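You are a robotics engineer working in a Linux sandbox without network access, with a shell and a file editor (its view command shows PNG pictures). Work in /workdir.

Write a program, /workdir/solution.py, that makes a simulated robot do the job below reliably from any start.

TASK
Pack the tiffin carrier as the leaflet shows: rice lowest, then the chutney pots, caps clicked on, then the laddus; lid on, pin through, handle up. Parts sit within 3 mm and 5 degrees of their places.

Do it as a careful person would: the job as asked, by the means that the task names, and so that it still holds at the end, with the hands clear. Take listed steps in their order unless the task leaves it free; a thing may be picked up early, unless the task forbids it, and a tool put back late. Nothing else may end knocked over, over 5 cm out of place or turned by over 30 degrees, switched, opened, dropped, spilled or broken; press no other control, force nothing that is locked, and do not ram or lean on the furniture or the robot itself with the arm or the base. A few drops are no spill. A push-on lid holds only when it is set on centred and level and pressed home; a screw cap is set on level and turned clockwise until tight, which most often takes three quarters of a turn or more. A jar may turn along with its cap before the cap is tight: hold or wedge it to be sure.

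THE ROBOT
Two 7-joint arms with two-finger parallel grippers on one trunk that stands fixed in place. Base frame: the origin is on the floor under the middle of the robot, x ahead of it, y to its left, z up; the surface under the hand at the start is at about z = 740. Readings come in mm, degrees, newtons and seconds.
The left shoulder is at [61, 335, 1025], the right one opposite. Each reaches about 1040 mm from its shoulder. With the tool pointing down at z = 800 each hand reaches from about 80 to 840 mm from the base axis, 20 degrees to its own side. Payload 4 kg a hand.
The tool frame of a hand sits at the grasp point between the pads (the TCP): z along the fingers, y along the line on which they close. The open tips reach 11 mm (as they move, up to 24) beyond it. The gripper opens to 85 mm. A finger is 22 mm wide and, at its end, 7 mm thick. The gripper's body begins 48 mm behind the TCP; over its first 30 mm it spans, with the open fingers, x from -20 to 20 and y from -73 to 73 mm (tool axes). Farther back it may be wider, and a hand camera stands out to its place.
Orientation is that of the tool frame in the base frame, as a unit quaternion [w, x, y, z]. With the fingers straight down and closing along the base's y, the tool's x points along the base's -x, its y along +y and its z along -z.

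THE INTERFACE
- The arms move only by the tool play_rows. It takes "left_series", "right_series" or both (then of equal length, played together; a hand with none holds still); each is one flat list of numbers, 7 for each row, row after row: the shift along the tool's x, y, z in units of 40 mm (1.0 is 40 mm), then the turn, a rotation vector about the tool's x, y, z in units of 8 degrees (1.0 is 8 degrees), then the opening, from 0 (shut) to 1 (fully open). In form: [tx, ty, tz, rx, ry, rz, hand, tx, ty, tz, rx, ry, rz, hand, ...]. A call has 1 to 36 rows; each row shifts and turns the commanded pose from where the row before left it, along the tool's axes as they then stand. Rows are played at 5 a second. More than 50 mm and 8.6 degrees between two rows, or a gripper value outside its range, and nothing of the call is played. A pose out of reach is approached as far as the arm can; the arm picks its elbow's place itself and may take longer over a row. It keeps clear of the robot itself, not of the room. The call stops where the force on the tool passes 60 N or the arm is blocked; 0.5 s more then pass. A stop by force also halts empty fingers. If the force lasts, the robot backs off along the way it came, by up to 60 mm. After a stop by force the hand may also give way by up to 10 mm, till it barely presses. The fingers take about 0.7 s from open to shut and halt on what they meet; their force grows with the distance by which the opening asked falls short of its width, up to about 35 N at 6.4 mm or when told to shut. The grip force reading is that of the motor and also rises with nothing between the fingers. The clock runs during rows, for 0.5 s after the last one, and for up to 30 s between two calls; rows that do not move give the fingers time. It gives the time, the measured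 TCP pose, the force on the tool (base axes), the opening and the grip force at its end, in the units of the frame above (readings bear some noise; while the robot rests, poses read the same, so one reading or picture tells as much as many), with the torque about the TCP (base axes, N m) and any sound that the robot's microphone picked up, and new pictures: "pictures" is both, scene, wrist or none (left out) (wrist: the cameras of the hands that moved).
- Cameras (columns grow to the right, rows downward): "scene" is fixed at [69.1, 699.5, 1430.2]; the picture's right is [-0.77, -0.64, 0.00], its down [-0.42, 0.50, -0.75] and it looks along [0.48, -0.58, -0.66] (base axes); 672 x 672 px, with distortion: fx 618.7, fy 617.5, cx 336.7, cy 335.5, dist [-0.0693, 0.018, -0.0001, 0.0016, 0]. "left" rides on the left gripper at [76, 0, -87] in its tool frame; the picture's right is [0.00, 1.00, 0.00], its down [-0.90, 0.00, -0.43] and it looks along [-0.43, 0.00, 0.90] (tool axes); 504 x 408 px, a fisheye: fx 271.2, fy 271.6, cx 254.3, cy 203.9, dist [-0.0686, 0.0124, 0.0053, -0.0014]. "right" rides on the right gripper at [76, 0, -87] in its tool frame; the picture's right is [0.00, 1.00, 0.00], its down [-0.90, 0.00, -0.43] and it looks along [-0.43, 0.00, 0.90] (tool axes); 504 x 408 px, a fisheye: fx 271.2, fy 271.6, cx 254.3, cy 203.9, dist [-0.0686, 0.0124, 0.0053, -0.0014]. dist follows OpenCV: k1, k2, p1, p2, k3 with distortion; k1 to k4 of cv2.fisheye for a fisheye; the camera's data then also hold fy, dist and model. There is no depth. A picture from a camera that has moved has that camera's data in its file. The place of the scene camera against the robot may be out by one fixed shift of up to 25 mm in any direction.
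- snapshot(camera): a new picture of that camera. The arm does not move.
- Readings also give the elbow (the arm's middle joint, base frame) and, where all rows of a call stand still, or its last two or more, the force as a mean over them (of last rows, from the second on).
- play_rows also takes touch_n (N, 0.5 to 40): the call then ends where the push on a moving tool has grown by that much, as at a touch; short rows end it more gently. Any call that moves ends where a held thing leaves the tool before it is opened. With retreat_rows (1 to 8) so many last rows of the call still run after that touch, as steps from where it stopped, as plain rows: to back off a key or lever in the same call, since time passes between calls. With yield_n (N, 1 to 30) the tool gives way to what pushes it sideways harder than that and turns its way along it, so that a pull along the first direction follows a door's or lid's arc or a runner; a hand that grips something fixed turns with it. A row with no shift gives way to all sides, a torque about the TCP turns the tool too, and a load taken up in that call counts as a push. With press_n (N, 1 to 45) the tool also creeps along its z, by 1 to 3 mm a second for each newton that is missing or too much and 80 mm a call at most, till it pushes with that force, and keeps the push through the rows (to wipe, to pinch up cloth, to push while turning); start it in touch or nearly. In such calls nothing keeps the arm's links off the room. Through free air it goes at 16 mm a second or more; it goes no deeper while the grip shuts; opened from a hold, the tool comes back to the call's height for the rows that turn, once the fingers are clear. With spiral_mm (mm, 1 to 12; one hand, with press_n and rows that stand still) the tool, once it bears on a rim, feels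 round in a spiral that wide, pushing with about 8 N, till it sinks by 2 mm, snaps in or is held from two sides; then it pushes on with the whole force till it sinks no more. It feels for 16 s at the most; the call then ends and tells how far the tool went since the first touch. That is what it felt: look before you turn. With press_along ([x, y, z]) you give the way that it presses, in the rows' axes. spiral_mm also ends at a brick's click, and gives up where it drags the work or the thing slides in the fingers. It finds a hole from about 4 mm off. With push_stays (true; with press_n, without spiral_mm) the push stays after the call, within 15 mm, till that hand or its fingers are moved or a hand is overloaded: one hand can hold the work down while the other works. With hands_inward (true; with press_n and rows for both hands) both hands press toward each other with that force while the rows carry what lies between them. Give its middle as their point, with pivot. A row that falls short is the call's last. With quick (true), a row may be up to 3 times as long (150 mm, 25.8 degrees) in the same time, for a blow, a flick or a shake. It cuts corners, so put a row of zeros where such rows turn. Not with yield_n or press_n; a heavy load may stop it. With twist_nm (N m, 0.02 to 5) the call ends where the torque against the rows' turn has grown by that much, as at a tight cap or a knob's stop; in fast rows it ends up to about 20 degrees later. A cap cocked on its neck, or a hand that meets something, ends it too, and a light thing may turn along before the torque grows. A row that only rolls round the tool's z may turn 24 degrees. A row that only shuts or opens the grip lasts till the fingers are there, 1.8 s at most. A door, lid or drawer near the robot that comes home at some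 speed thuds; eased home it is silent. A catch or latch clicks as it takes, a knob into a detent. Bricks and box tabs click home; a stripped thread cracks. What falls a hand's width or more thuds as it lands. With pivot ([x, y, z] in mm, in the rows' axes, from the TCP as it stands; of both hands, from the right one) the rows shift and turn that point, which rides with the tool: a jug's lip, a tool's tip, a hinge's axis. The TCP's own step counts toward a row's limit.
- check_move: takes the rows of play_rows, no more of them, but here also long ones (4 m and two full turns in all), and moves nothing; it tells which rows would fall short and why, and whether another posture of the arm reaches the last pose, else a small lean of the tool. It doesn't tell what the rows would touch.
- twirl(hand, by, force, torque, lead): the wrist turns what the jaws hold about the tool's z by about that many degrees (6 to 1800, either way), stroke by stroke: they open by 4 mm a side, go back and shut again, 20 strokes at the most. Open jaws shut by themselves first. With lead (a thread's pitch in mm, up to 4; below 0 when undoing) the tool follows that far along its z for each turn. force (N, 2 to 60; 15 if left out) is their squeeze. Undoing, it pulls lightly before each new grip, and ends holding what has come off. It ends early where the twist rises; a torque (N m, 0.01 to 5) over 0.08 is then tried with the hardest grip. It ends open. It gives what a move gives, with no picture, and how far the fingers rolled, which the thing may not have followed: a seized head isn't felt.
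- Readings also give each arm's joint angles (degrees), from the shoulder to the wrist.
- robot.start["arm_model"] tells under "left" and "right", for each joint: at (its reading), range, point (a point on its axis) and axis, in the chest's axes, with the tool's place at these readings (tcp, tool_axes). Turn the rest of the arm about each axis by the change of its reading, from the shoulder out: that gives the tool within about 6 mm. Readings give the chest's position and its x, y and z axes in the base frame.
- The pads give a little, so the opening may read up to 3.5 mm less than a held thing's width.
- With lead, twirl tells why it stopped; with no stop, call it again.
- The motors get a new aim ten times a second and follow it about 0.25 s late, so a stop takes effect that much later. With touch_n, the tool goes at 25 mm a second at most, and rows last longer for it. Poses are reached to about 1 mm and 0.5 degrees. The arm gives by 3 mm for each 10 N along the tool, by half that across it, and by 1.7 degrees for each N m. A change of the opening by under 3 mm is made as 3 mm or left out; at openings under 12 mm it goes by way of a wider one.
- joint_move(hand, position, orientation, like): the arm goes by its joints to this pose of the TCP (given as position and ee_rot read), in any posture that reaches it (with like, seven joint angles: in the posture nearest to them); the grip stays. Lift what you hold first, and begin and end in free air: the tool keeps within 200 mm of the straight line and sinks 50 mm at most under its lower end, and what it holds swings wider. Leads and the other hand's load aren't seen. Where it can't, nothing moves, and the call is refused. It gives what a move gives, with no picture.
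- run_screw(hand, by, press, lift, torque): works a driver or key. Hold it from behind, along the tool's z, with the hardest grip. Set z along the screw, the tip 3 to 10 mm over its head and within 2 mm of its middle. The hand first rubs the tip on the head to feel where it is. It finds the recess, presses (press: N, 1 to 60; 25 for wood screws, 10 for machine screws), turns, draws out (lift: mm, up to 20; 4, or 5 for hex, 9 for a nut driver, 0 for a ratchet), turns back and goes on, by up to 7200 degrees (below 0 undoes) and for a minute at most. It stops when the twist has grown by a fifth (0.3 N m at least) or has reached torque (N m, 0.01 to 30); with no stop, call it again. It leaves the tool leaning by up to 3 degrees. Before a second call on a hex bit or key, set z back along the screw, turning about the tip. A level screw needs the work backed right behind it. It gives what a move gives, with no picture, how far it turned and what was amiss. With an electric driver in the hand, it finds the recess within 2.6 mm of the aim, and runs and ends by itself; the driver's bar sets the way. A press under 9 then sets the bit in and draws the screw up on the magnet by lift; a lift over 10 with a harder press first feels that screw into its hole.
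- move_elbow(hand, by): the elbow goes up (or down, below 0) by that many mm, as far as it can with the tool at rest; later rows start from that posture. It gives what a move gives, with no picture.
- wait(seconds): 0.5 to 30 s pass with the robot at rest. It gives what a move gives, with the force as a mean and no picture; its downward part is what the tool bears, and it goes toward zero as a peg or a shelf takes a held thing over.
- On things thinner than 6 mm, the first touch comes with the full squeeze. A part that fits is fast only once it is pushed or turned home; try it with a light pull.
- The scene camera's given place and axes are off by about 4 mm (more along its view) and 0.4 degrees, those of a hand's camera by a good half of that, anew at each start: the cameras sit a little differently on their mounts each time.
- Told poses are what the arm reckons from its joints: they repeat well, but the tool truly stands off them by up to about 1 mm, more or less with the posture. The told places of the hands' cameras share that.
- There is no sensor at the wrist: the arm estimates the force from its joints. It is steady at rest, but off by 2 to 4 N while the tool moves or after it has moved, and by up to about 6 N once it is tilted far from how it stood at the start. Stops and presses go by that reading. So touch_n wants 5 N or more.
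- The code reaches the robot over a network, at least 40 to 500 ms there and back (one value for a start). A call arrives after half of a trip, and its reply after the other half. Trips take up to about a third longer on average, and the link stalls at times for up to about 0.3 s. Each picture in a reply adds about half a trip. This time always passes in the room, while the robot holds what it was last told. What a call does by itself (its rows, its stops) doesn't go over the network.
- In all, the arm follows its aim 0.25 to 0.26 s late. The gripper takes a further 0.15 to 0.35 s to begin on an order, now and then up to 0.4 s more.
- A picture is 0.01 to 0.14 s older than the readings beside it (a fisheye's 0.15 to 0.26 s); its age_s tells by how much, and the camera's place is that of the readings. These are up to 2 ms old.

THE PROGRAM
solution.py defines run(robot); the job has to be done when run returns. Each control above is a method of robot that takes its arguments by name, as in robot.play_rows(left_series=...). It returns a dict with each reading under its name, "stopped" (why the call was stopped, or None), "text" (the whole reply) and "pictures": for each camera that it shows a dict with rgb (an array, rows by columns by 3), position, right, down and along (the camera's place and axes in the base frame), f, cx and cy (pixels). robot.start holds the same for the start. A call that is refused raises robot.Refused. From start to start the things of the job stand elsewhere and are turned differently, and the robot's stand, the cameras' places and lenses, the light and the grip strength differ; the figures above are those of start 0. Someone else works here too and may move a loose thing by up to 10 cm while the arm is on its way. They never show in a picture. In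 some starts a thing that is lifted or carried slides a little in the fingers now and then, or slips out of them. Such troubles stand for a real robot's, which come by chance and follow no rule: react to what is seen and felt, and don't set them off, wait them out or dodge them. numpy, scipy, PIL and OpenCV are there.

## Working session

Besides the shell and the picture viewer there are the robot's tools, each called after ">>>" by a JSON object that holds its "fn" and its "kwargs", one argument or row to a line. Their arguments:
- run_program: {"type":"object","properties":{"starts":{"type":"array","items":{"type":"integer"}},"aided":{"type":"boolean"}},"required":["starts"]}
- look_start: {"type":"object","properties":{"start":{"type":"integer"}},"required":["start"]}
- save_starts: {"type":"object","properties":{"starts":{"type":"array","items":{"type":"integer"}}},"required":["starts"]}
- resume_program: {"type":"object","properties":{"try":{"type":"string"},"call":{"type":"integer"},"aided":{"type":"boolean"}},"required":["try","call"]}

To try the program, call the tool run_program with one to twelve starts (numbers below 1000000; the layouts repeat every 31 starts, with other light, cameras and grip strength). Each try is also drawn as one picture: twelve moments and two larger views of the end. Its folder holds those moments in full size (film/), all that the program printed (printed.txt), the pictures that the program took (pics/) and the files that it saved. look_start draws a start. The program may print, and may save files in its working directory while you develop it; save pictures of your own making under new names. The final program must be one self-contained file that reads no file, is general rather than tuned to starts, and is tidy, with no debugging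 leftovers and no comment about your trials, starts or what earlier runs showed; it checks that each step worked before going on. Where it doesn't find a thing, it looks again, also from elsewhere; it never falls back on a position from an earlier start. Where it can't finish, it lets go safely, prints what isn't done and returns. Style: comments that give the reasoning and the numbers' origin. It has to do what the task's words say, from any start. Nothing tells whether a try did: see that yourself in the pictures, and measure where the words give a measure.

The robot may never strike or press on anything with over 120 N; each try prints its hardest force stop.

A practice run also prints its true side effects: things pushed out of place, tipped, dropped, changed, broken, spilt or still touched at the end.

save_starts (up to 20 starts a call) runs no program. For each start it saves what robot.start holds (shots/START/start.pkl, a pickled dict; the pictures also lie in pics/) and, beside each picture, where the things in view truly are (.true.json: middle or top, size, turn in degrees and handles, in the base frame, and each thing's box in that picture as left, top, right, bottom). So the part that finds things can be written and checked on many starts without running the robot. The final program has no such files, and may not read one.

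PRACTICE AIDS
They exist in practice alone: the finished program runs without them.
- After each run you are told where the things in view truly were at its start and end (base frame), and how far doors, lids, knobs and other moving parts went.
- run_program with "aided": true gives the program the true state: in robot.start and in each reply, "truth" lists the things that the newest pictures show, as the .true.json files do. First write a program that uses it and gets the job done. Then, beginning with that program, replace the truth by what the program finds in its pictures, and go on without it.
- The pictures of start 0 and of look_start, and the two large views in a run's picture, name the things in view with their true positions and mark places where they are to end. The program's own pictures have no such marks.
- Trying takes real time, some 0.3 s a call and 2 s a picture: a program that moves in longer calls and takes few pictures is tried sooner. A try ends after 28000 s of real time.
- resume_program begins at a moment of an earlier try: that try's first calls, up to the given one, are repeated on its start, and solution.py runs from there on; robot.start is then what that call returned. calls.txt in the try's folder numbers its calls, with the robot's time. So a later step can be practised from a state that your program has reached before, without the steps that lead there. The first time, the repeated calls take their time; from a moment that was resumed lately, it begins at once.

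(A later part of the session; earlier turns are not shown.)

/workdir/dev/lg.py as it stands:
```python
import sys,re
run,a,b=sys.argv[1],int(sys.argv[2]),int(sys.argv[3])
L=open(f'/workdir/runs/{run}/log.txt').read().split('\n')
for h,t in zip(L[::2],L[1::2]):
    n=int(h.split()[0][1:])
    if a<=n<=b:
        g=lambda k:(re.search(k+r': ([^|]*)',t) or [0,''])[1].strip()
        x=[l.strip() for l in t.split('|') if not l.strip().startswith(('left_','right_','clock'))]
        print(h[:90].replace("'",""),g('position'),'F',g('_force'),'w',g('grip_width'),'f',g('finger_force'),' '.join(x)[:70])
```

View /workdir/v/m.png

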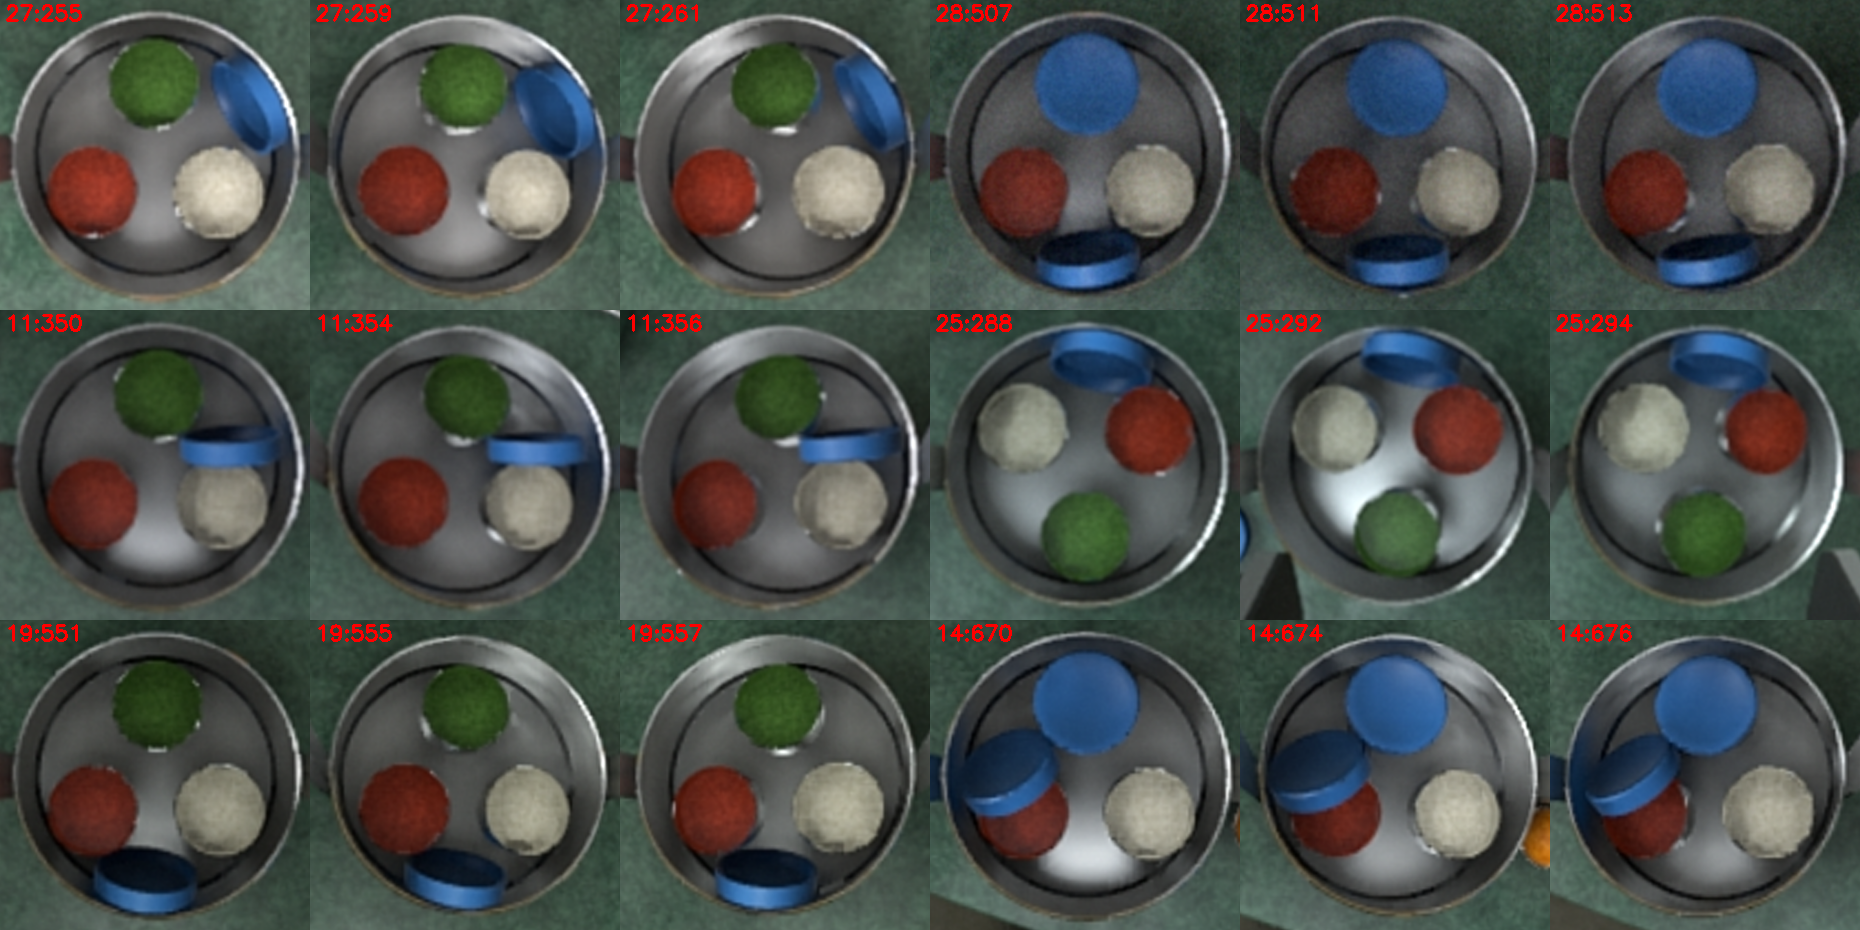

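```bash
cd /workdir/runs; grep -v "  fit " 067_start14/dev.txt | sed -n '/^#676/,$p' | grep -vE "put_down|survey  t|overview|look load" | sed "s/real=.*//" | cut -c1-170 | head -70; python3 ../dev/lg.py 067_start14 870 900 | cut -c1-190
```

```text
#676   inspect 5 seen[0.6 0.4] TRUE cap off[0.7 0.5] foot0.0 tilt0
#676   inspect 3 seen[ 1.1 -0.7] TRUE red pot off[ 0.4 -0.2] foot0.0 tilt0
#676   inspect 4 seen[0.3 0.4] TRUE white pot off[-0.2 -0.6] foot0.0 tilt0
#676   examine cap [524.3 110.6] 4 Fallen s0.37 tilt=52 z109 e[-1.8 -0.1 26.2] tilt50
#678 take cap 52.373388445250406 right [513.2 148.9] lean0  t=1927 
#686 drag cap t=1946
#689 TROUBLE ['run', 'run', 'run', 'take_stock'] h275 at[522.1 119.4] the cap can't be stood upright as it lies
#721   survey moved [] missing ['cap'] odd 5
#729   inspect 5 seen[14.8  0.8] TRUE cap off[14.6  0.7] foot0.0 tilt0
#729   inspect 3 seen[ 7.4 -0.4] TRUE red pot off[ 6.7 -0.4] foot0.0 tilt0
#729   inspect 4 seen[0.3 0.7] TRUE white pot off[0.2 0.3] foot0.0 tilt0
#729   examine cap [524.3 110.7] 4 Fallen s0.50 tilt=33 z78 e[-3.1 -1.  -2.8] tilt45
#731 take cap 32.99137035590459 right [518.9 141. ] lean0  t=2103 
#740 drag cap t=2125
#749 TROUBLE ['run', 'run', 'run', 'take_stock'] h274 at[524.  110.9] the cap can't be stood upright as it lies
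#781   survey moved [] missing ['cap'] odd 5
#789   inspect 5 seen[16.  -1.3] TRUE cap off[16.2 -0.9] foot0.0 tilt0
#789   inspect red pot NOT SEEN
#789   inspect red pot NOT SEEN
#789   inspect red pot NOT SEEN
#789   inspect red pot NOT SEEN
#789   inspect 4 seen[ 6.9 -1.5] TRUE white pot off[ 9.9 -2.2] foot0.0 tilt0
#789   examine cap [524.6 110.2] 4 Fallen s0.57 tilt=55 z85 e[-0.3 -0.   2.1] tilt55
#789 take cap 54.808861772769276 left [500.7 109. ] lean10  t=2241 
#799   close w53.2 f26.1 off[-0.9  0.   2.3]
#799   kept_low rows 10 low z60 end [ 504.9  109.4 1020. ] PLAIN
#800 leave cap t=2290
#808   set_down [-0.6 -0.5  9.4] 
#817   examine cap [567. 341.] 3 Thing s0.67 tilt=0 z0 e[-0.5  0.2  0.5]
#825   inspect 5 seen[ 3.6 -0.8] TRUE cap off[ 3.5 -0.5] foot0.0 tilt0
#825   inspect red pot NOT SEEN
#825   inspect red pot NOT SEEN
#825   inspect red pot NOT SEEN
#825   inspect red pot NOT SEEN
#825   inspect white pot NOT SEEN
#825   inspect white pot NOT SEEN
#825   inspect white pot NOT SEEN
#825   inspect white pot NOT SEEN
#825   examine red pot [524.4 110.5] 4 Fallen s0.50 tilt=15 z71 e[ 3.6  2.8 -3.5]
#825 take red pot 15.361609387014648 left [485.6  97.8] lean10  t=2360 
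#835   close w44.4 f17.3 off[-0.2  0.  -0.2]
#835   kept_low rows 11 low z60 end [ 493.9   99.2 1020. ] PLAIN
#836 leave red pot t=2401
#845   set_down [ 0.8 -0.4 -8.8] 
#856   examine red pot [588. 446.] 3 Thing s0.64 tilt=0 z0 e[ 0.1 -0.1  0. ]
#864   inspect 5 seen[ 3.7 -0.9] TRUE cap off[ 3.5 -0.5] foot0.0 tilt0
#864   inspect white pot NOT SEEN
#864   inspect white pot NOT SEEN
#864   inspect white pot NOT SEEN
#864   inspect white pot NOT SEEN
#864   examine white pot [524.5 110.5] 4 Fallen s0.45 tilt=4 z75 e[-0.6  0.5  1.2]
#864 take white pot 3.9778536406513143 left [534.4  72.5] lean0  t=2485 
#872 TROUBLE ['set_aside', 'take', '_t', 'reach'] h110 at[535.6  79.3] something is in the way of the white pot
#907   survey moved [] missing ['white pot'] odd 5
#915   inspect 5 seen[ 4.  -0.1] TRUE cap off[3.9 0.4] foot0.0 tilt0
#915   examine white pot [524.4 110.7] 4 Fallen s0.45 tilt=4 z75 e[0.7 0.7 1.4]
#915 take white pot 3.5214809217238976 left [535.7  72.7] lean10  t=2622 
#926   close w45.6 f16.7 off[-0.6  0.   1.3]
#926   kept_low rows 36 low z60 end [ 670.5  501.7 1020. ] 
#928 leave white pot t=2683
#937   set_down [ 0.9  0.5 -0.5] 
#946   examine white pot [630. 530.] 3 Thing s0.49 tilt=0 z0 e[-0.1  0.4  0. ]
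#954   inspect 5 seen[4.  0.4] TRUE cap off[3.9 0.4] foot0.0 tilt0
#956   inspect 1 seen[ 2.5 -2. ] TRUE tier off[ 2.5 -2. ] foot0.4 tilt0
#956   inspect 5 seen[3.9 0.1] TRUE cap off[3.9 0.4] foot0.0 tilt0
#956   inspect 1 seen[ 2.5 -2. ] TRUE tier off[ 2.5 -2. ] foot0.4 tilt0
#956 nudge tier t=2758
#963   set_down [-0.1 -0.6 -0.1] 
#967   inspect 1 seen[1.9 0.5] TRUE tier off[1.3 0.6] foot0.4 tilt0
#967   inspect 5 seen[3.8 2.3] TRUE cap off[3.6 2.6] foot0.0 tilt0
#870 snapshot {camera: left}  F  w  f  taken
#871 play_rows {left_series: 13, touch_n: 6} [534.8, 78.2, 850.4] F [-1.3, 0.0, 3.6] w 59.2 f 0.4 stopped in row 12 (left hand): the force on the tool changed by as muc
#872 play_rows {left_series: 5, touch_n: 6} [535.6, 79.3, 849.6] F [-0.3, 0.6, 2.9] w 59.6 f 0.1 stopped in row 5 (left hand): the force on the tool changed by as much
#873 play_rows {left_series: 11} [536.4, 80.4, 1019.3] F [-0.4, 0.6, -0.8] w 59.2 f 0.0 
#874 play_rows {left_series: 9} [415.0, 144.3, 1110.8] F [1.1, 0.6, 0.1] w 59.2 f 0.0 
#875 joint_move {hand: left, position: [366.6177772475912, 586.9150438746158, 1130.0 [366.5, 587.1, 1129.4] F [0.4, -0.9, 0.2] w 59.2 f 0.1 
#876 play_rows {left_series: 13} [412.5, 410.4, 1040.9] F [-0.8, 2.1, -0.2] w 85.2 f 0.0 
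#877 snapshot {camera: left}  F  w  f  taken
#878 play_rows {left_series: 11} [627.3, 461.1, 1039.7] F [-2.5, 1.1, -0.7] w 85.2 f 0.1 
#879 snapshot {camera: left}  F  w  f  taken
#880 play_rows {left_series: 16} [578.4, 64.6, 1039.9] F [0.9, 2.3, 0.4] w 85.2 f 0.0 
#881 move_elbow {hand: left, by: 150} [578.3, 64.8, 1040.0] F [0.0, 1.6, -0.3] w 85.2 f 0.1 left hand out of reach, approached as far as the arm can: row 1
#882 snapshot {camera: left}  F  w  f  taken
#883 play_rows {left_series: 11} [383.0, 166.5, 1040.4] F [0.2, 0.1, 0.0] w 85.2 f 0.1 
#884 snapshot {camera: left}  F  w  f  taken
#885 play_rows {left_series: 20} [536.9, 254.3, 1040.6] F [-1.7, -0.5, 0.6] w 85.2 f 0.1 
#886 snapshot {camera: left}  F  w  f  taken
#887 play_rows {left_series: 31} [536.6, 254.3, 1040.8] F [0.4, 1.2, -0.6] w 85.2 f 0.1 
#888 move_elbow {hand: left, by: 150} [536.6, 254.2, 1041.0] F [-0.9, 1.0, -0.3] w 85.2 f 0.1 left hand out of reach, approached as far as the arm can: row 1
#889 snapshot {camera: left}  F  w  f  taken
#890 play_rows {left_series: 6} [454.8, 267.6, 1110.5] F [-1.0, -0.3, -0.1] w 85.2 f 0.1 
#891 joint_move {hand: left, position: [366.6177772475912, 586.9150438746158, 1130.0 [367.2, 586.2, 1129.6] F [-0.4, 0.6, 1.0] w 85.2 f 0.0 
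#892 play_rows {right_series: 13} [412.9, -411.2, 1040.1] F [-0.9, 0.6, -0.3] w 85.2 f 0.1 
#893 snapshot {camera: right}  F  w  f  taken
#894 play_rows {right_series: 11} [626.8, -461.6, 1038.5] F [0.5, 0.7, -1.6] w 85.2 f 0.1 
#895 snapshot {camera: right}  F  w  f  taken
#896 play_rows {right_series: 16} [577.9, -66.4, 1041.2] F [-0.4, 1.3, -1.1] w 85.2 f 0.0 
#897 move_elbow {hand: right, by: 150} [577.6, -66.5, 1041.3] F [-0.1, 0.9, -1.4] w 85.2 f 0.1 right hand out of reach, approached as far as the arm can: row 1
#898 snapshot {camera: right}  F  w  f  taken
#899 play_rows {right_series: 11} [383.3, -166.3, 1040.2] F [0.2, 1.0, -1.4] w 85.2 f 0.0 
#900 snapshot {camera: right}  F  w  f  taken
```

```bash
cd /workdir/dev; ls; wc -l s1.py s2.py s3.py s4.py s5.py s6.py; cat mk2.sh; ls /workdir | head -50
```

```text
bak27
bak31
bak33
bak34
bak35
bak39
bak40
bak41
bak45
bak50
bak57
bak64
bak65
base.py
big.py
cache
cal.py
cal020.pkl
col.py
dbg.py
dv.sh
e1.py
e10.py
e11.py
e12.py
e13.py
e14.py
e15.py
e16.py
e17.py
e18.py
e19.py
e2.py
e20.py
e21.py
e22.py
e23.py
e24.py
e25.py
e26.py
e27.py
e28.py
e29.py
e3.py
e30.py
e31.py
e32.py
e4.py
e5.py
e6.py
e7.py
e7lib.py
e8.py
e9.py
ed.py
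end_more.json
ends.py
final_p28.py
final_p29.py
final_p30.py
final_p34.py
gr.py
hand_prof.pkl
hand_rows.pkl
inner.py
lay.py
ld.py
ld2.py
ld3.py
lg.py
lint.py
m1.py
m2.py
mc.py
mc1.txt
mc2.txt
mk.sh
mk2.sh
mp.py
o1.txt
o2.txt
p1.py
p10.py
p11.py
p12.py
p13.py
p14.py
p15.py
p16.py
p17.py
p18.py
p19.py
p2.py
p20.py
p21.py
p22.py
p23.py
p24.py
p25.py
p26.py
p27.py
p28.py
p29.py
p3.py
p30.py
p31.py
p32.py
p33.py
p35.py
p36.py
p37.py
p38.py
p39.py
p4.py
p40.py
p41.py
p5.py
p6.py
p7.py
p8.py
p9.py
pins.pkl
pl.py
plan1.py
plan2.py
plan3.py
plan4.py
plan5.py
rect.py
rt.py
s1.py
s1_old.py
s2.py
s2_old.py
s3.py
s3_old.py
s4.py
s5.py
s6.py
s6_024.py
s6_025.py
show.py
sim.py
sol33.py
sol_025.py
st1.py
st2.py
st3.py
st4.py
t1.py
t10.py
t11.py
t12.py
t13.py
t14.py
t2.py
t20.py
t21.py
t22.py
t23.py
t24.py
t25.py
t26.py
t27.py
t28.py
t3.py
t30.py
t31.py
t32.py
t33.py
t34.py
t35.py
t36.py
t37.py
t38.py
t39.py
t4.py
t40.py
t41.py
t42.py
t43.py
t44.py
t45.py
t46.py
t47.py
t48.py
t49.py
t5.py
t50.py
t51.py
t52.py
t53.py
t54.err
t54.out
t54.py
t55.out
t55.py
t56.py
t6.py
t7.py
t8.py
t9.py
tcases.pkl
tilted.pkl
tl1.py
tl10.py
tl11.py
tl12.py
tl13.py
tl2.py
tl3.py
tl4.py
tl5.py
tl6.py
tl7.py
tl8.py
tl9.py
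tr.py
   208 s1.py
   221 s2.py
   269 s3.py
   500 s4.py
   453 s5.py
   835 s6.py
  2486 total
#!/bin/bash
cd /workdir/dev; cat "$@" > /workdir/solution.py
dev
pics
runs
shots
solution.py
start0
v
```

```bash
cd /workdir/dev; cat s5.py
```

```text
# ---------------------------------------------------------------- planning

Step = namedtuple("Step", "name place")                      # the place of the thing's foot, in frame axes
Hold = namedtuple("Hold", "tool opening width release")      # the tool's pose in the thing's axes; openings
Fitting = namedtuple("Fitting", "hold place entry")          # a way into the frame: from place + entry to place
Stand = namedtuple("Stand", "arm thing hold pose slant")     # a thing's pose at which an arm can take or leave it

POT_SLOTS = {"green pot": 90, "red pot": 210, "white pot": 330}  # as in the leaflet's view from above
STEPS = [Step("rice tier", FLOOR * Z), Step("tier", (FLOOR + PITCH) * Z),
         *(Step(name, polar(36.5, slot, FLOOR + PITCH + TIER_FLOOR)) for name, slot in POT_SLOTS.items()),
         *(Step("cap", polar(36.5, slot, FLOOR + PITCH + TIER_FLOOR + CAP_SEAT)) for slot in POT_SLOTS.values()),
         Step("tier", (FLOOR + 2 * PITCH) * Z),
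         *(Step("laddu", polar(40, slot, FLOOR + 2 * PITCH + TIER_FLOOR)) for slot in (45, 135, 225, 315)),
         Step("lid", (FLOOR + 3 * PITCH) * Z), Step("pin", np.array([91.5, 0, HOLE_Z]))]
PIN_STEP = len(STEPS) - 1

# The point that the pads close on, how far it lies behind their tips, the
# opening on the way in, the thing's width there, and the opening to let go.
GRIPS = {"tier": ((0, 67.3, 42), 13, 26, 3.5, 18), "lid": ((0, 0, 25), 8, 50, 27, 45),
         "pot": ((0, 0, 22), 7, 64, 46, 51), "cap": ((0, 0, 8), 3.6, 72, 52.5, 58),
         "laddu": ((0, 0, 20), 8, 60, 39, 46), "frame": ((UPRIGHT_X, -15, 188), 13, 24, 3, 20)}
PAD = 11.0  # half a pad's width
LOW = 6.0   # what could roll off the table if it fell is carried this high, where the way is clear


def make_hold(point, R, depth, opening, width, release, floor=1.2):
    """The hold is raised as far as it takes to keep the fingers above a floor."""
    tool = tips_at(point + depth * R[:, 2], R, width)
    lowest = tool.out(hand_balls(round(width))[:, :3])[:, 2].min()
    return Hold(tool.moved(max(floor - lowest, 0) * Z), opening, width, release)


def round_hold(name, lean, side=1):
    point, *sizes = GRIPS[name.split()[-1]]
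    floor = 34 if name == "rice tier" else 1.2  # the rice comes up to 31 mm
    return make_hold(np.multiply(point, (1, side, 1)), pointing_down(0, lean), *sizes, floor)


def pin_hold(pin, along, yaw, lean, roll=0):
    """A hold on the head or, further along, on the shaft; the roll is about the pin."""
    pose, depth = pin.pose.moved(-TABLE * Z), 4 if pin.is_flat else 7  # a propped pin's height is 2 mm in doubt
    sizes = (30, 16.6, 28) if along < 12 else (15, 4.6, 15)
    R = turn(Z, pose.yaw) @ turn(X, roll) @ pointing_down(yaw, lean)
    # A rolled hand only gets past the shaft's middle if its lower finger bears on the table.
    hold = make_hold(pose.out(along * X), R, depth, *sizes, floor=-1 if roll else 1.2)
    return hold._replace(tool=pose.inverse() @ hold.tool)


def stray_hold(thing, yaw, lean=0, aside=0, depth=8, slack=18):
    """A hold across a fallen thing's diameter or its ends, with the tips below its middle; or None."""
    pose, R = thing.pose.lifted_to(thing.middle), pointing_down(thing.yaw + yaw, lean)
    endwise = abs(R[:, 1] @ pose.R[:, 2]) * (thing.shape != "laddu")
    if not 0.25 < endwise < 0.97:  # within 14 degrees, the jaws turn it square to them
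        width = 2 * thing.half if endwise > 0.5 else GRIPS[thing.shape][3]
        hold = make_hold(pose.p + aside * R[:, 0], R, depth, width + slack, width, width + slack)
        return hold._replace(tool=pose.inverse() @ hold.tool)


def table_holds(thing):
    """Holds for moving a thing about on the table, the surest first."""
    shape = thing.shape
    if isinstance(thing, Fallen):
        # It may lie anyhow in a tier, where there is little room, so a wide sample of holds is tried.
        sample = np.random.default_rng().uniform((0, -35, -8, 4, 7), (360, 25, 8, 9, 18), (1000, 5))
        return filter(None, (stray_hold(thing, *way) for way in chain(product((0, 180, 90, 270), (0, -15)), sample)))
    if shape == "frame":
        # An upright's faces are pinched beside the handle's hinge.
        point, *sizes = GRIPS[shape]
        return [make_hold(np.add(np.multiply(point, (x, 1, 1)), 0.2 * lean * Y), turn(X, lean) @ pointing_down(yaw), *sizes)
                for lean in (0, 20) for x in (1, -1) for yaw in (90, 270)]
    if shape == "pin":
        # A pin that lies far off and across the arm can only be reached with a roll. The head is too thick for any,
        # and the shaft gets lower towards the tip; these limits leave the tips 2 mm past its middle.
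        most = {0: 0, 36: 35, 75: 25, 120: 15}
        ways = [way for way in product(most, (0, 15, -15, 28, -28, 40, -40, -48), range(-35, 40, 5))
                if abs(way[2]) <= most[way[0]]]
        ways.sort(key=lambda way: way[0] / 3 + abs(way[1]) / 2 + 2 * abs(way[2]))
        return [pin_hold(thing, along, yaw, lean, roll) for along, lean, roll in ways for yaw in (0, 180)]
    return [round_hold(thing.name, lean, side) for lean in (0, -15, -25, 15, -35, 25, -42)
            for side in ((1, -1) if shape == "tier" else (1,))]


def strokes(stand):
    """Pairs of tool poses between which the hand turns a fallen thing from one way of resting to the next.

    Near the table the hand can lean from -50 to 40 degrees. What lies upside
    down needs all of that; otherwise, after 60 degrees a thing falls the rest.
    """
    thing, p, across = stand.thing, stand.pose.p, stand.pose.R[:, 1]
    tilt, yaw = thing.tilt, heading(across) - 90
    while tilt:
        rest = min(rest for rest in thing.rests if rest >= tilt - 90)
        by = min(tilt - rest, 90 if thing.tilt == 180 else 60)
        before, after = (Fallen(thing.name, p, yaw, t).at(p, yaw) for t in (tilt, tilt - by))
        R = turn(across, by / 2) @ stand.pose.R @ stand.hold.tool.R
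        # Leaning pads reach 16 mm below their middle, which is kept 17 mm from a face that is down.
        pads = before.out(max(17 - thing.half, 0) * (-Z if rest else Z))
        start = tips_at(pads + PAD * R[:, 2], R, stand.hold.width)
        yield start, after @ before.inverse() @ start
        tilt = rest


def fittings(step):
    """The ways to bring the step's thing to its place, the roomiest first.

    They were found by testing the hand's shape against the frame, the tier
    and the neighbours; each leaves 3 mm or more. Fingers close along the
    tier's wall, and the wrist leans to the middle to miss the uprights.
    """
    shape, slot = step.name.split()[-1], heading(step.place)
    if shape == "pin":
        # The lean keeps the hand behind the head and off the upright.
        entry = (UPRIGHT_X + 14 + PIN_TIP - step.place[0]) * X
        return [Fitting(pin_hold(Pin("pin", Pin.lying(Z, 0)), -4, 0, 30), standing(step.place, 180), entry)]
    if shape == "tier":
        # Held on the side away from the handle, with the camera towards one upright or the other.
        ways = [(90 + side * (90 - yaw), lean, side) for side in (-1, 1)
                for yaw, lean in ((12, 0), (-8, -15), (-15, -25), (22, 15), (-28, -35), (25, 25))]
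    elif shape == "lid":
        # Jaws that close along the line of the uprights centre it between them, where it has 2.5 mm a side.
        ways = [(yaw, lean, 1) for lean in (0, -15, -25, -35) for yaw in (270, 90, 225, 315, 45, 135, 0, 180)]
    elif shape == "laddu":
        skew = -8 * np.sign(step.place[0] * step.place[1])
        ways = [(slot + 180 + skew / 2, -20, 1), (slot + 180 + skew, -11, 1), (slot + skew, 11, 1)]
    elif step.place[1] > 0:
        ways = [(slot, 6, 1), (slot + 180, -15, 1), (slot + 180, -25, 1)]
    else:
        ways = [(slot + 180, lean, 1) for lean in (-15, -10, -22)]
    return [Fitting(round_hold(step.name, lean, side), standing(step.place, yaw), (FRAME_TOP + 10 - step.place[2]) * Z)
            for yaw, lean, side in ways]


FITTINGS = [fittings(step) for step in STEPS]


def fitting_ease(arm, frame_pose, fitting):
    tool = fitting.place @ fitting.hold.tool
    return min(arm.ease(frame_pose @ tool), arm.ease(frame_pose @ tool.moved(fitting.entry)))


def handle_grasp(frame_pose, R, raised):
    """The pads hold the handle's 11 mm grip 9 mm behind their tips."""
    return frame_pose @ tips_at(handle_line([90], raised)[0] + 9 * R[:, 2], R, 11)


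def handle_ways(arms, frame_pose):
    """Arms and tool axes (in frame axes) that can swing the handle up, the most upright first."""
    for (roll, lean), arm, yaw in product(((0, 0), (20, 0), (-20, 0), (0, 20), (0, -20)), arms, (0, 180)):
        R = turn(X, roll) @ pointing_down(yaw, lean)
        if all(arm.ease(handle_grasp(frame_pose, R, raised).moved(over * Z)) > 1
               for raised, over in ((FOLDED, 0), (FOLDED, 45), (40, 0), (RAISED, 20))):
            yield arm, R


class Scene:
    """What stands on the table, and where the arms can take and leave things."""

    def __init__(self, table, things, arms, setbacks, touches):
        self.table, self.arms, self.fresh = table, arms, True
        self.setbacks = setbacks  # how often the present step has failed
        self.touches = touches    # tool poses at which the hand has met something unforeseen in that step
        self.frame = next(t for t in things if t.name == "frame")
        self.loose = [t for t in things if t is not self.frame]
        self.goal = None  # the frame's pose to be, while it has yet to be put there
        self.fixtures = [posts for posts in (table.rest_posts(things), table.leaflet_posts()) if len(posts)]
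        self.odd = []     # places where something small lies that is not known yet
        self.inside = []  # the small things that are packed in the top tier
        self.give = 0     # how far the fingers may shove those, to get at a stray among them

    def obstacles(self, *but):
        inside = [t.posts() - (0, 0, self.give, self.give) for t in self.inside]
        return self.fixtures + inside + [t.posts() for t in (self.frame, *self.loose) if t not in but]

    def mark_odd_spots(self):
        spots = self.table.spots(KINDS["white pot"]._replace(count=30, colour=None), 24)
        self.odd = [p for p, _ in spots if clearance(np.array([(*p, 0)]), self.obstacles()) > 10][:5]

    def spots_around(self, p, reach):
        """Where near a place a small thing may rest: on the table, or up on something low."""
        spots = np.vstack([level_grid(p - reach, p + reach, 4, TABLE + z).reshape(-1, 3) for z in (0, 8)])
        posts = np.vstack([t.posts() for t in (self.frame, *self.loose)])
        return spots[(cdist(spots[:, :2], posts[:, :2]) > posts[:, 3]).all(1)]

    def check_around(self, thing, view):
        """A neighbour that has left its place may now stand in the hand's way."""
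        for other in () if self.fresh else self.loose:
            if other is not thing and apart(other.pose.p, thing.pose.p) < 170 + other.kind.radius \
                    and other.in_view(view, 0.6) and not other.refit([view], 4):
                inside = other.pose.out(other.outline[:, :3] * (0.7, 0.7, 1))
                if view.sample(view.shares["table"], inside).mean() > 0.2:
                    raise Trouble(f"the {other.name} has been moved")

    def top(self, thing):
        """The TCP's height for carrying. The frame need only clear the tiers; rice hangs lower; the pin may droop."""
        return {"frame": TABLE + 272, "rice tier": CRUISE + 8, "pin": TABLE + 310}.get(thing.name, CRUISE)

    def least_room(self, thing):
        """The obstacles' shapes have some margin of their own."""
        return 0.5 if self.setbacks > 3 or isinstance(thing, Fallen) else 3

    def room(self, stand, obstacles):
        """The least gap on the way up from a stand. What the load starts on or beside doesn't count."""
        arm, thing, hold = stand[:3]
        load = placed(hold.tool.inverse(), thing.underside())
        least = 20
        if isinstance(thing, Fallen):  # the jaws must not close on a tier's wall as well
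            between = [(0, y * hold.opening, tip_reach(hold.width), 1) for y in np.linspace(-0.5, 0.5, 30)]
            least = min(least, clearance(placed(stand.pose @ hold.tool, np.array(between)), obstacles))
        for n, pose in enumerate(arm.ascent(stand.pose @ hold.tool, stand.slant, self.top(thing))):
            least = min(least, clearance(arm.balls(pose, hold.opening), obstacles))
            if any(difference(pose, touch) < 13 for touch in self.touches):  # the poses lie 25 mm apart
                return 0
            if n > 2:
                least = min(least, clearance(placed(pose, load), obstacles) + 2)
            if least < self.least_room(thing):
                break
        return least

    def rising_places(self, obstacles, here, there, radius):
        """Pairs of a cost and a place to which a load may be carried low on its way from here to there.

        The way left to go on high counts; more so the way over other things, and what a place lacks of 200 mm
        from the table's edge or the end of the arms' reach. It should be free, and 130 mm off the frame.
        """
        places = flat(np.vstack([there, here, *self.table.grid[::7, ::7]])) + here[2] * Z
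        tracks = self.table.cells(here + np.linspace(0, 1, 30)[:, None, None] * (places - here))
        over = self.gaps(obstacles)[tracks] < radius + 5
        marks = [here, there, self.frame.pose.p, *(arm.shoulder for arm in self.arms)]
        low, high, from_frame, *reach = cdist(flat(marks), flat(places))
        inside = np.minimum(self.gaps([])[tracks][-1], 870 - np.min(reach, 0))
        cost = high + (0.1 + 4 * over.mean(0)) * low + 2 * np.maximum(200 - inside, 0)
        return zip(cost + 200 * (over[-1] | (from_frame < radius + 130)), places)

    def kept_low(self, stand, way, goal):
        """Changes a load's way up so that it first goes towards its goal, as what falls from on high rolls far."""
        arm, thing, hold = stand[:3]
        load, obstacles = placed(hold.tool.inverse(), thing.underside()), self.obstacles(thing)
        middle = load[:, :3].mean(0)

        def clear(poses):
            return all(arm.ease(pose) > -1 and clearance(np.vstack([arm.balls(pose, hold.opening), placed(pose, load)]),
                                                         obstacles) > 15 for pose in poses)

        # The fifth pose is 60 mm up, above all loose things. The pin, which may droop, goes 50 mm higher.
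        first = next((n for n in range(6 if thing.shape == "pin" else 4, len(way)) if clear([way[n]])), len(way) - 1)
        start, there = way[first], goal.out(middle)
        places = self.rising_places(obstacles, start.out(middle), there, cdist([middle], load[:, :3]).max())
        turns = (0, goal.R), (2 * np.linalg.norm(turn_vector(start.R.T @ goal.R)), start.R)  # a degree left counts 2 mm
        for (_, place), (_, R) in sorted(product(places, turns), key=lambda pair: pair[0][0] + pair[1][0])[:300]:
            end = Pose(place - R @ middle, R)
            rise = arm.ascent(end, top=self.top(thing)) if apart(place, there) > 1 else [end]
            if apart(rise[-1].p, end.p) < 40 and clear(rise) and clear(arm.crossing(start, end)):
                return way[:first + 1] + arm.crossing(start, end) + rise[1:]
        return way

    def best_stand(self, stands, enough=12):
        """The first of the stands with enough room, else the roomiest that will do, else None."""
        best, most = None, 0
        for stand in stands:
            for slant in (False, True)[:1 + (stand.hold.tool.R[2, 2] > -0.99)]:
                room = self.room(stand._replace(slant=slant), self.obstacles(stand.thing))
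                if room > max(most, self.least_room(stand.thing)):
                    best, most = stand._replace(slant=slant), room + 1
                if room >= enough:
                    return best
        return best

    @staticmethod
    def stands(arm, thing, hold, pose, least=1):
        """The stands within reach for a thing at a pose, the easiest first. Round things may be taken from any side."""
        poses = [standing(pose.p, yaw) for yaw in range(0, 360, 12)] if thing.is_round else [pose]
        rated = [(arm.ease(pose @ hold.tool), n) for n, pose in enumerate(poses)]
        return [Stand(arm, thing, hold, poses[n], False) for ease, n in sorted(rated, reverse=True) if ease > least]

    def in_turn(self, ways):
        """After every second setback, the next of the ways comes first."""
        first = self.setbacks // 2 % len(ways)
        return ways[first:] + ways[:first]

    def usable(self, number):
        return [(arm, fitting) for fitting in self.in_turn(FITTINGS[number]) for arm in self.arms
                if fitting_ease(arm, self.goal or self.frame.pose, fitting) > 0]

    def direct_way(self, number, places):
        """A stand at one of the places (thing, pose) and a fitting that go together, or None."""
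        def effort(fitting, stand):
            """Turning a load takes longer than moving it, so 12 degrees of that weigh as much as 1 of ease."""
            take, leave = (pose @ stand.hold.tool for pose in (stand.pose, (self.goal or self.frame.pose) @ fitting.place))
            return abs(stand.arm.wound(take) - stand.arm.wound(leave))[0] / 12 - min(stand.arm.ease(take), 10)

        options = [(fitting, stand) for arm, fitting in self.usable(number) for thing, pose in places
                   for stand in sorted(self.stands(arm, thing, fitting.hold, pose), key=partial(effort, fitting))]
        stand = self.best_stand(stand for _, stand in options)
        return stand and (stand, next(f for f, s in options if s.hold is stand.hold))

    def gaps(self, obstacles):
        """For each cell of the table's map, its distance to the nearest obstacle or edge."""
        free = self.table.on_table.copy()
        for x, y, _, radius in chain(*obstacles):
            row, column = self.table.cells(np.array([x, y]))
            cv2.circle(free, (int(column), int(row)), int(radius / self.table.STEP), 0, -1)
        return cv2.distanceTransform(free, cv2.DIST_L2, 5) * self.table.STEP

    def free_poses(self, thing, arms, kept=()):
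        """Poses for the thing on free table, roomy ones in the arms' easy reach first."""
        # The hand needs 150 mm round the frame's middle.
        frame = np.array([(*pose.p, 150) for pose in (self.frame.pose, self.goal) if pose])
        gaps = self.gaps([*self.obstacles(thing), frame, [(*p, 30) for p in self.odd], *kept])
        points, rated = self.table.grid[::7, ::7][gaps[::7, ::7] > thing.kind.radius + 12], []
        inside = np.minimum(self.gaps([])[self.table.cells(points)], 130)  # from the edge, what falls could roll off
        stretch = np.max([np.abs(np.linalg.norm(flat(points - arm.shoulder), axis=1) - 500) for arm in arms], 0)
        liking = inside / 4 - stretch / 8 - np.linalg.norm(points - self.frame.pose.p, axis=1) / 100
        for yaw in (0,) if thing.is_round else range(0, 360, 30):
            balls = placed(thing.at(0 * Z, yaw), thing.underside())
            gap = (gaps[self.table.cells(points[:, None] + balls[:, :3])] - balls[:, 3]).min(1)
            rated += [(min(g, 50) + like, p, yaw) for like, p, g in zip(liking, points, gap) if g > 12]
        rated.sort(key=lambda r: -r[0])
        return (thing.at(p, yaw) for _, p, yaw in rated)

    def free_stand(self, arm, thing, hold, kept=(), then=None):
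        """Where the arm can leave a thing that it holds, fit for the step `then` or for turning it upright; or None."""
        lying = isinstance(thing, Fallen) and thing.tilt in thing.rests[1:]
        packers = [packer for packer, _ in self.usable(then)] if then is not None else []
        for pose in islice(self.free_poses(thing, [arm] + packers[:arm not in packers], kept), 1500):
            stand = self.best_stand(self.stands(arm, thing, hold, pose)[:5])
            if stand and (not lying or self.turning_stand(thing, pose, 5)) \
                    and (then is None or self.direct_way(then, [(thing, pose)])):
                return stand

    def any_stand(self, thing, eases=(1, -3)):
        """A stand to take the thing at all, if need be near the arm's true limits, which lie at an ease of -6."""
        for least in eases:
            stand = self.best_stand((stand for hold in table_holds(thing) for arm in self.in_turn(self.arms)
                                     for stand in self.stands(arm, thing, hold, thing.pose, least)), enough=8)
            if stand:
                return stand

    def is_clear(self, stand, poses, spare=0):
        """Whether the stand's arm has reach and room at all of the tool poses."""
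        arm, thing, hold = stand[:3]
        return all(arm.ease(pose) > spare for pose in poses) \
            and all(clearance(arm.balls(pose, hold.opening), self.obstacles(thing)) > 4 + 2 * spare for pose in poses)

    def turning_stand(self, thing, pose, spare=0):
        """A stand at which an arm can turn a fallen thing upright where it lies, or None."""
        if thing.tilt not in thing.rests[1:] or pose.p[2] > TABLE + thing.middle + 1:
            return None
        if thing.tilt == 180:
            poses, leans = [thing.at(pose.p, yaw) for yaw in range(0, 360, 15)], (-5,)
        else:
            poses, leans = [pose], (-5, -20, 10)
        holds = [stray_hold(thing, yaw, lean) for lean in leans for yaw in (0, 180)]
        for hold, arm, pose in product(holds, self.in_turn(self.arms), poses):
            stand, ends = Stand(arm, thing, hold, pose, False), []
            if arm.ease(pose @ hold.tool) > spare:
                ends = list(chain(*strokes(stand)))
            if ends and self.is_clear(stand, ends, spare) and self.is_clear(stand, arm.ascent(ends[-1])[1::3], -1) \
                    and self.best_stand([stand]):
                return stand

    def inwards(self, thing):
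        """A shift towards the frame's middle that gets a stray off the tier's wall, or up onto the pots."""
        return 25 * unit(flat(self.frame.pose.p - thing.pose.p))

    def dragging_stand(self, thing):
        """A stand for the shut fingers on top of a stray in the tier, from which they can draw it inwards; or None."""
        top, shift = thing.pose.p + thing.middle * Z, self.inwards(thing)
        for lean, yaw, arm in product((0, -15, 15), range(0, 360, 15), self.in_turn(self.arms)):
            tool = tips_at(top + shift / 4, pointing_down(yaw, lean), 0)
            stand = Stand(arm, thing, Hold(thing.pose.inverse() @ tool, 0, 0, 0), thing.pose, False)
            if self.is_clear(stand, [tool.moved(s * shift - 20 * Z) for s in (0, 1)], -1) and self.best_stand([stand]):
                return stand

    def low_way(self, take):
        """The nearest stand for turning a fallen thing upright that it can be taken to just off the table, or None."""
        arm, thing, hold = take[:3]
        load = placed(hold.tool.inverse(), thing.underside())
        for pose in sorted(self.free_poses(thing, [arm]), key=lambda pose: apart(pose.p, thing.pose.p))[:2000]:
            if arm.ease(pose @ hold.tool) > 1 and self.turning_stand(thing, pose, 5):
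                path = arm.legs([(p @ hold.tool).moved(LOW * Z) for p in (take.pose, pose)], 15)
                leave = self.best_stand(self.stands(arm, thing, hold, pose))
                if leave and self.is_clear(take, path, -1) \
                        and all(clearance(placed(p, load), self.obstacles(thing)) > 0 for p in path):
                    return leave

    def way_aside(self, thing, kept=(), then=None):
        """Stands to take a thing and to leave it on free table, or None."""
        take = self.any_stand(thing)
        leave = take and self.free_stand(take.arm, thing, take.hold, kept, then)
        return leave and (take, leave)

    def way_down(self, pin):
        """Stands to take a pin that is caught on the frame and to lay it on the table, or None."""
        # Only a hand that is within 25 degrees of square to the pin can lay it flat.
        for hold, arm in product((hold for hold in table_holds(pin) if hold.tool.R[2, 2] < -0.9), self.arms):
            take, tool = Stand(arm, pin, hold, pin.pose, False), pin.pose @ hold.tool
            if self.is_clear(take, [tool, tool.moved(pin.way_out(self.frame))]) and self.best_stand([take]):
                leave = self.free_stand(arm, pin, hold)
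                if leave:
                    return take, leave

    def suits(self, frame_pose, least):
        """Whether all steps can be done with the frame there, each by the arm on its things' side."""
        for step, ways in zip(STEPS, FITTINGS):
            alike = [t.pose.p for t in self.loose if t.is_big == (KINDS[step.name].radius > 50)] or [frame_pose.p]
            arm = min(self.arms, key=lambda a: apart(a.shoulder, np.mean(alike, 0)))
            if not any(fitting_ease(arm, frame_pose, fitting) > least for fitting in ways):
                return False
        return any(handle_ways(self.arms, frame_pose))

    def in_the_way(self, p):
        return [t for t in self.loose if clearance(np.array([(*p, 71)]), [t.posts()]) < 12]

    def shuts_in(self, frame_pose, things):
        """Whether the filled frame at a pose would keep the hands from one of the things, as beside the leaflet."""
        alone = copy(self)
        alone.frame, alone.loose = Frame("frame", frame_pose, 3), []
        alone.fixtures = self.fixtures + [alone.frame.posts() + (0, 0, 6, 6)]
        return any(apart(t.pose.p, frame_pose.p) < 220 and not alone.any_stand(t, (2,)) for t in things)

    def frame_goal(self):
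        """The pose for the frame that suits all steps and takes the least work."""
        stuck = [thing.posts() + (0, 0, 0, 6) for thing in self.loose if not self.any_stand(thing)]
        here, gaps = self.frame.pose, self.gaps(self.fixtures + stuck)
        points = np.vstack([here.p, self.table.grid[::5, ::5][gaps[::5, ::5] > 78]])
        cost = np.linalg.norm(points - here.p, axis=1) / 100
        for thing in self.loose:
            posts = thing.posts()
            gap = (cdist(points[:, :2], posts[:, :2]) - posts[:, 3]).min(1) - 71
            # Things in the way must be moved first, and near ones are hard to take.
            cost += (gap < 12) * (6 if thing.is_big else 3) + np.clip((60 - gap) / 30, 0, 1.6)
        yaws = here.yaw + np.array(sorted(range(-180, 180, 10), key=abs))
        for p in points[np.argsort(cost)]:
            # No fitting for the slots nearest to the arm reaches further than 660 mm.
            if min(apart(p, arm.shoulder) for arm in self.arms) < 660:
                staying = [t for t in self.loose if t not in self.in_the_way(p)]
                for pose in islice((standing(p, yaw) for yaw in yaws if self.suits(standing(p, yaw), 4)), 0, None, 3):
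                    if not self.shuts_in(pose, staying):
                        return pose
        raise Trouble("there is no place for the frame within reach")

    def frame_way(self, goal):
        """Stands to take the frame and leave it at the goal, or turned as near to that as one hold allows."""
        takes = [self.best_stand(self.stands(arm, self.frame, hold, self.frame.pose))
                 for hold in table_holds(self.frame) for arm in self.arms]
        for short in sorted(range(-150, 180, 30), key=abs):
            for take in filter(None, takes):
                leave = self.best_stand(self.stands(take.arm, self.frame, take.hold, standing(goal.p, goal.yaw + short)))
                if leave:
                    return take, leave
        raise Trouble("the frame can't be reached")
```

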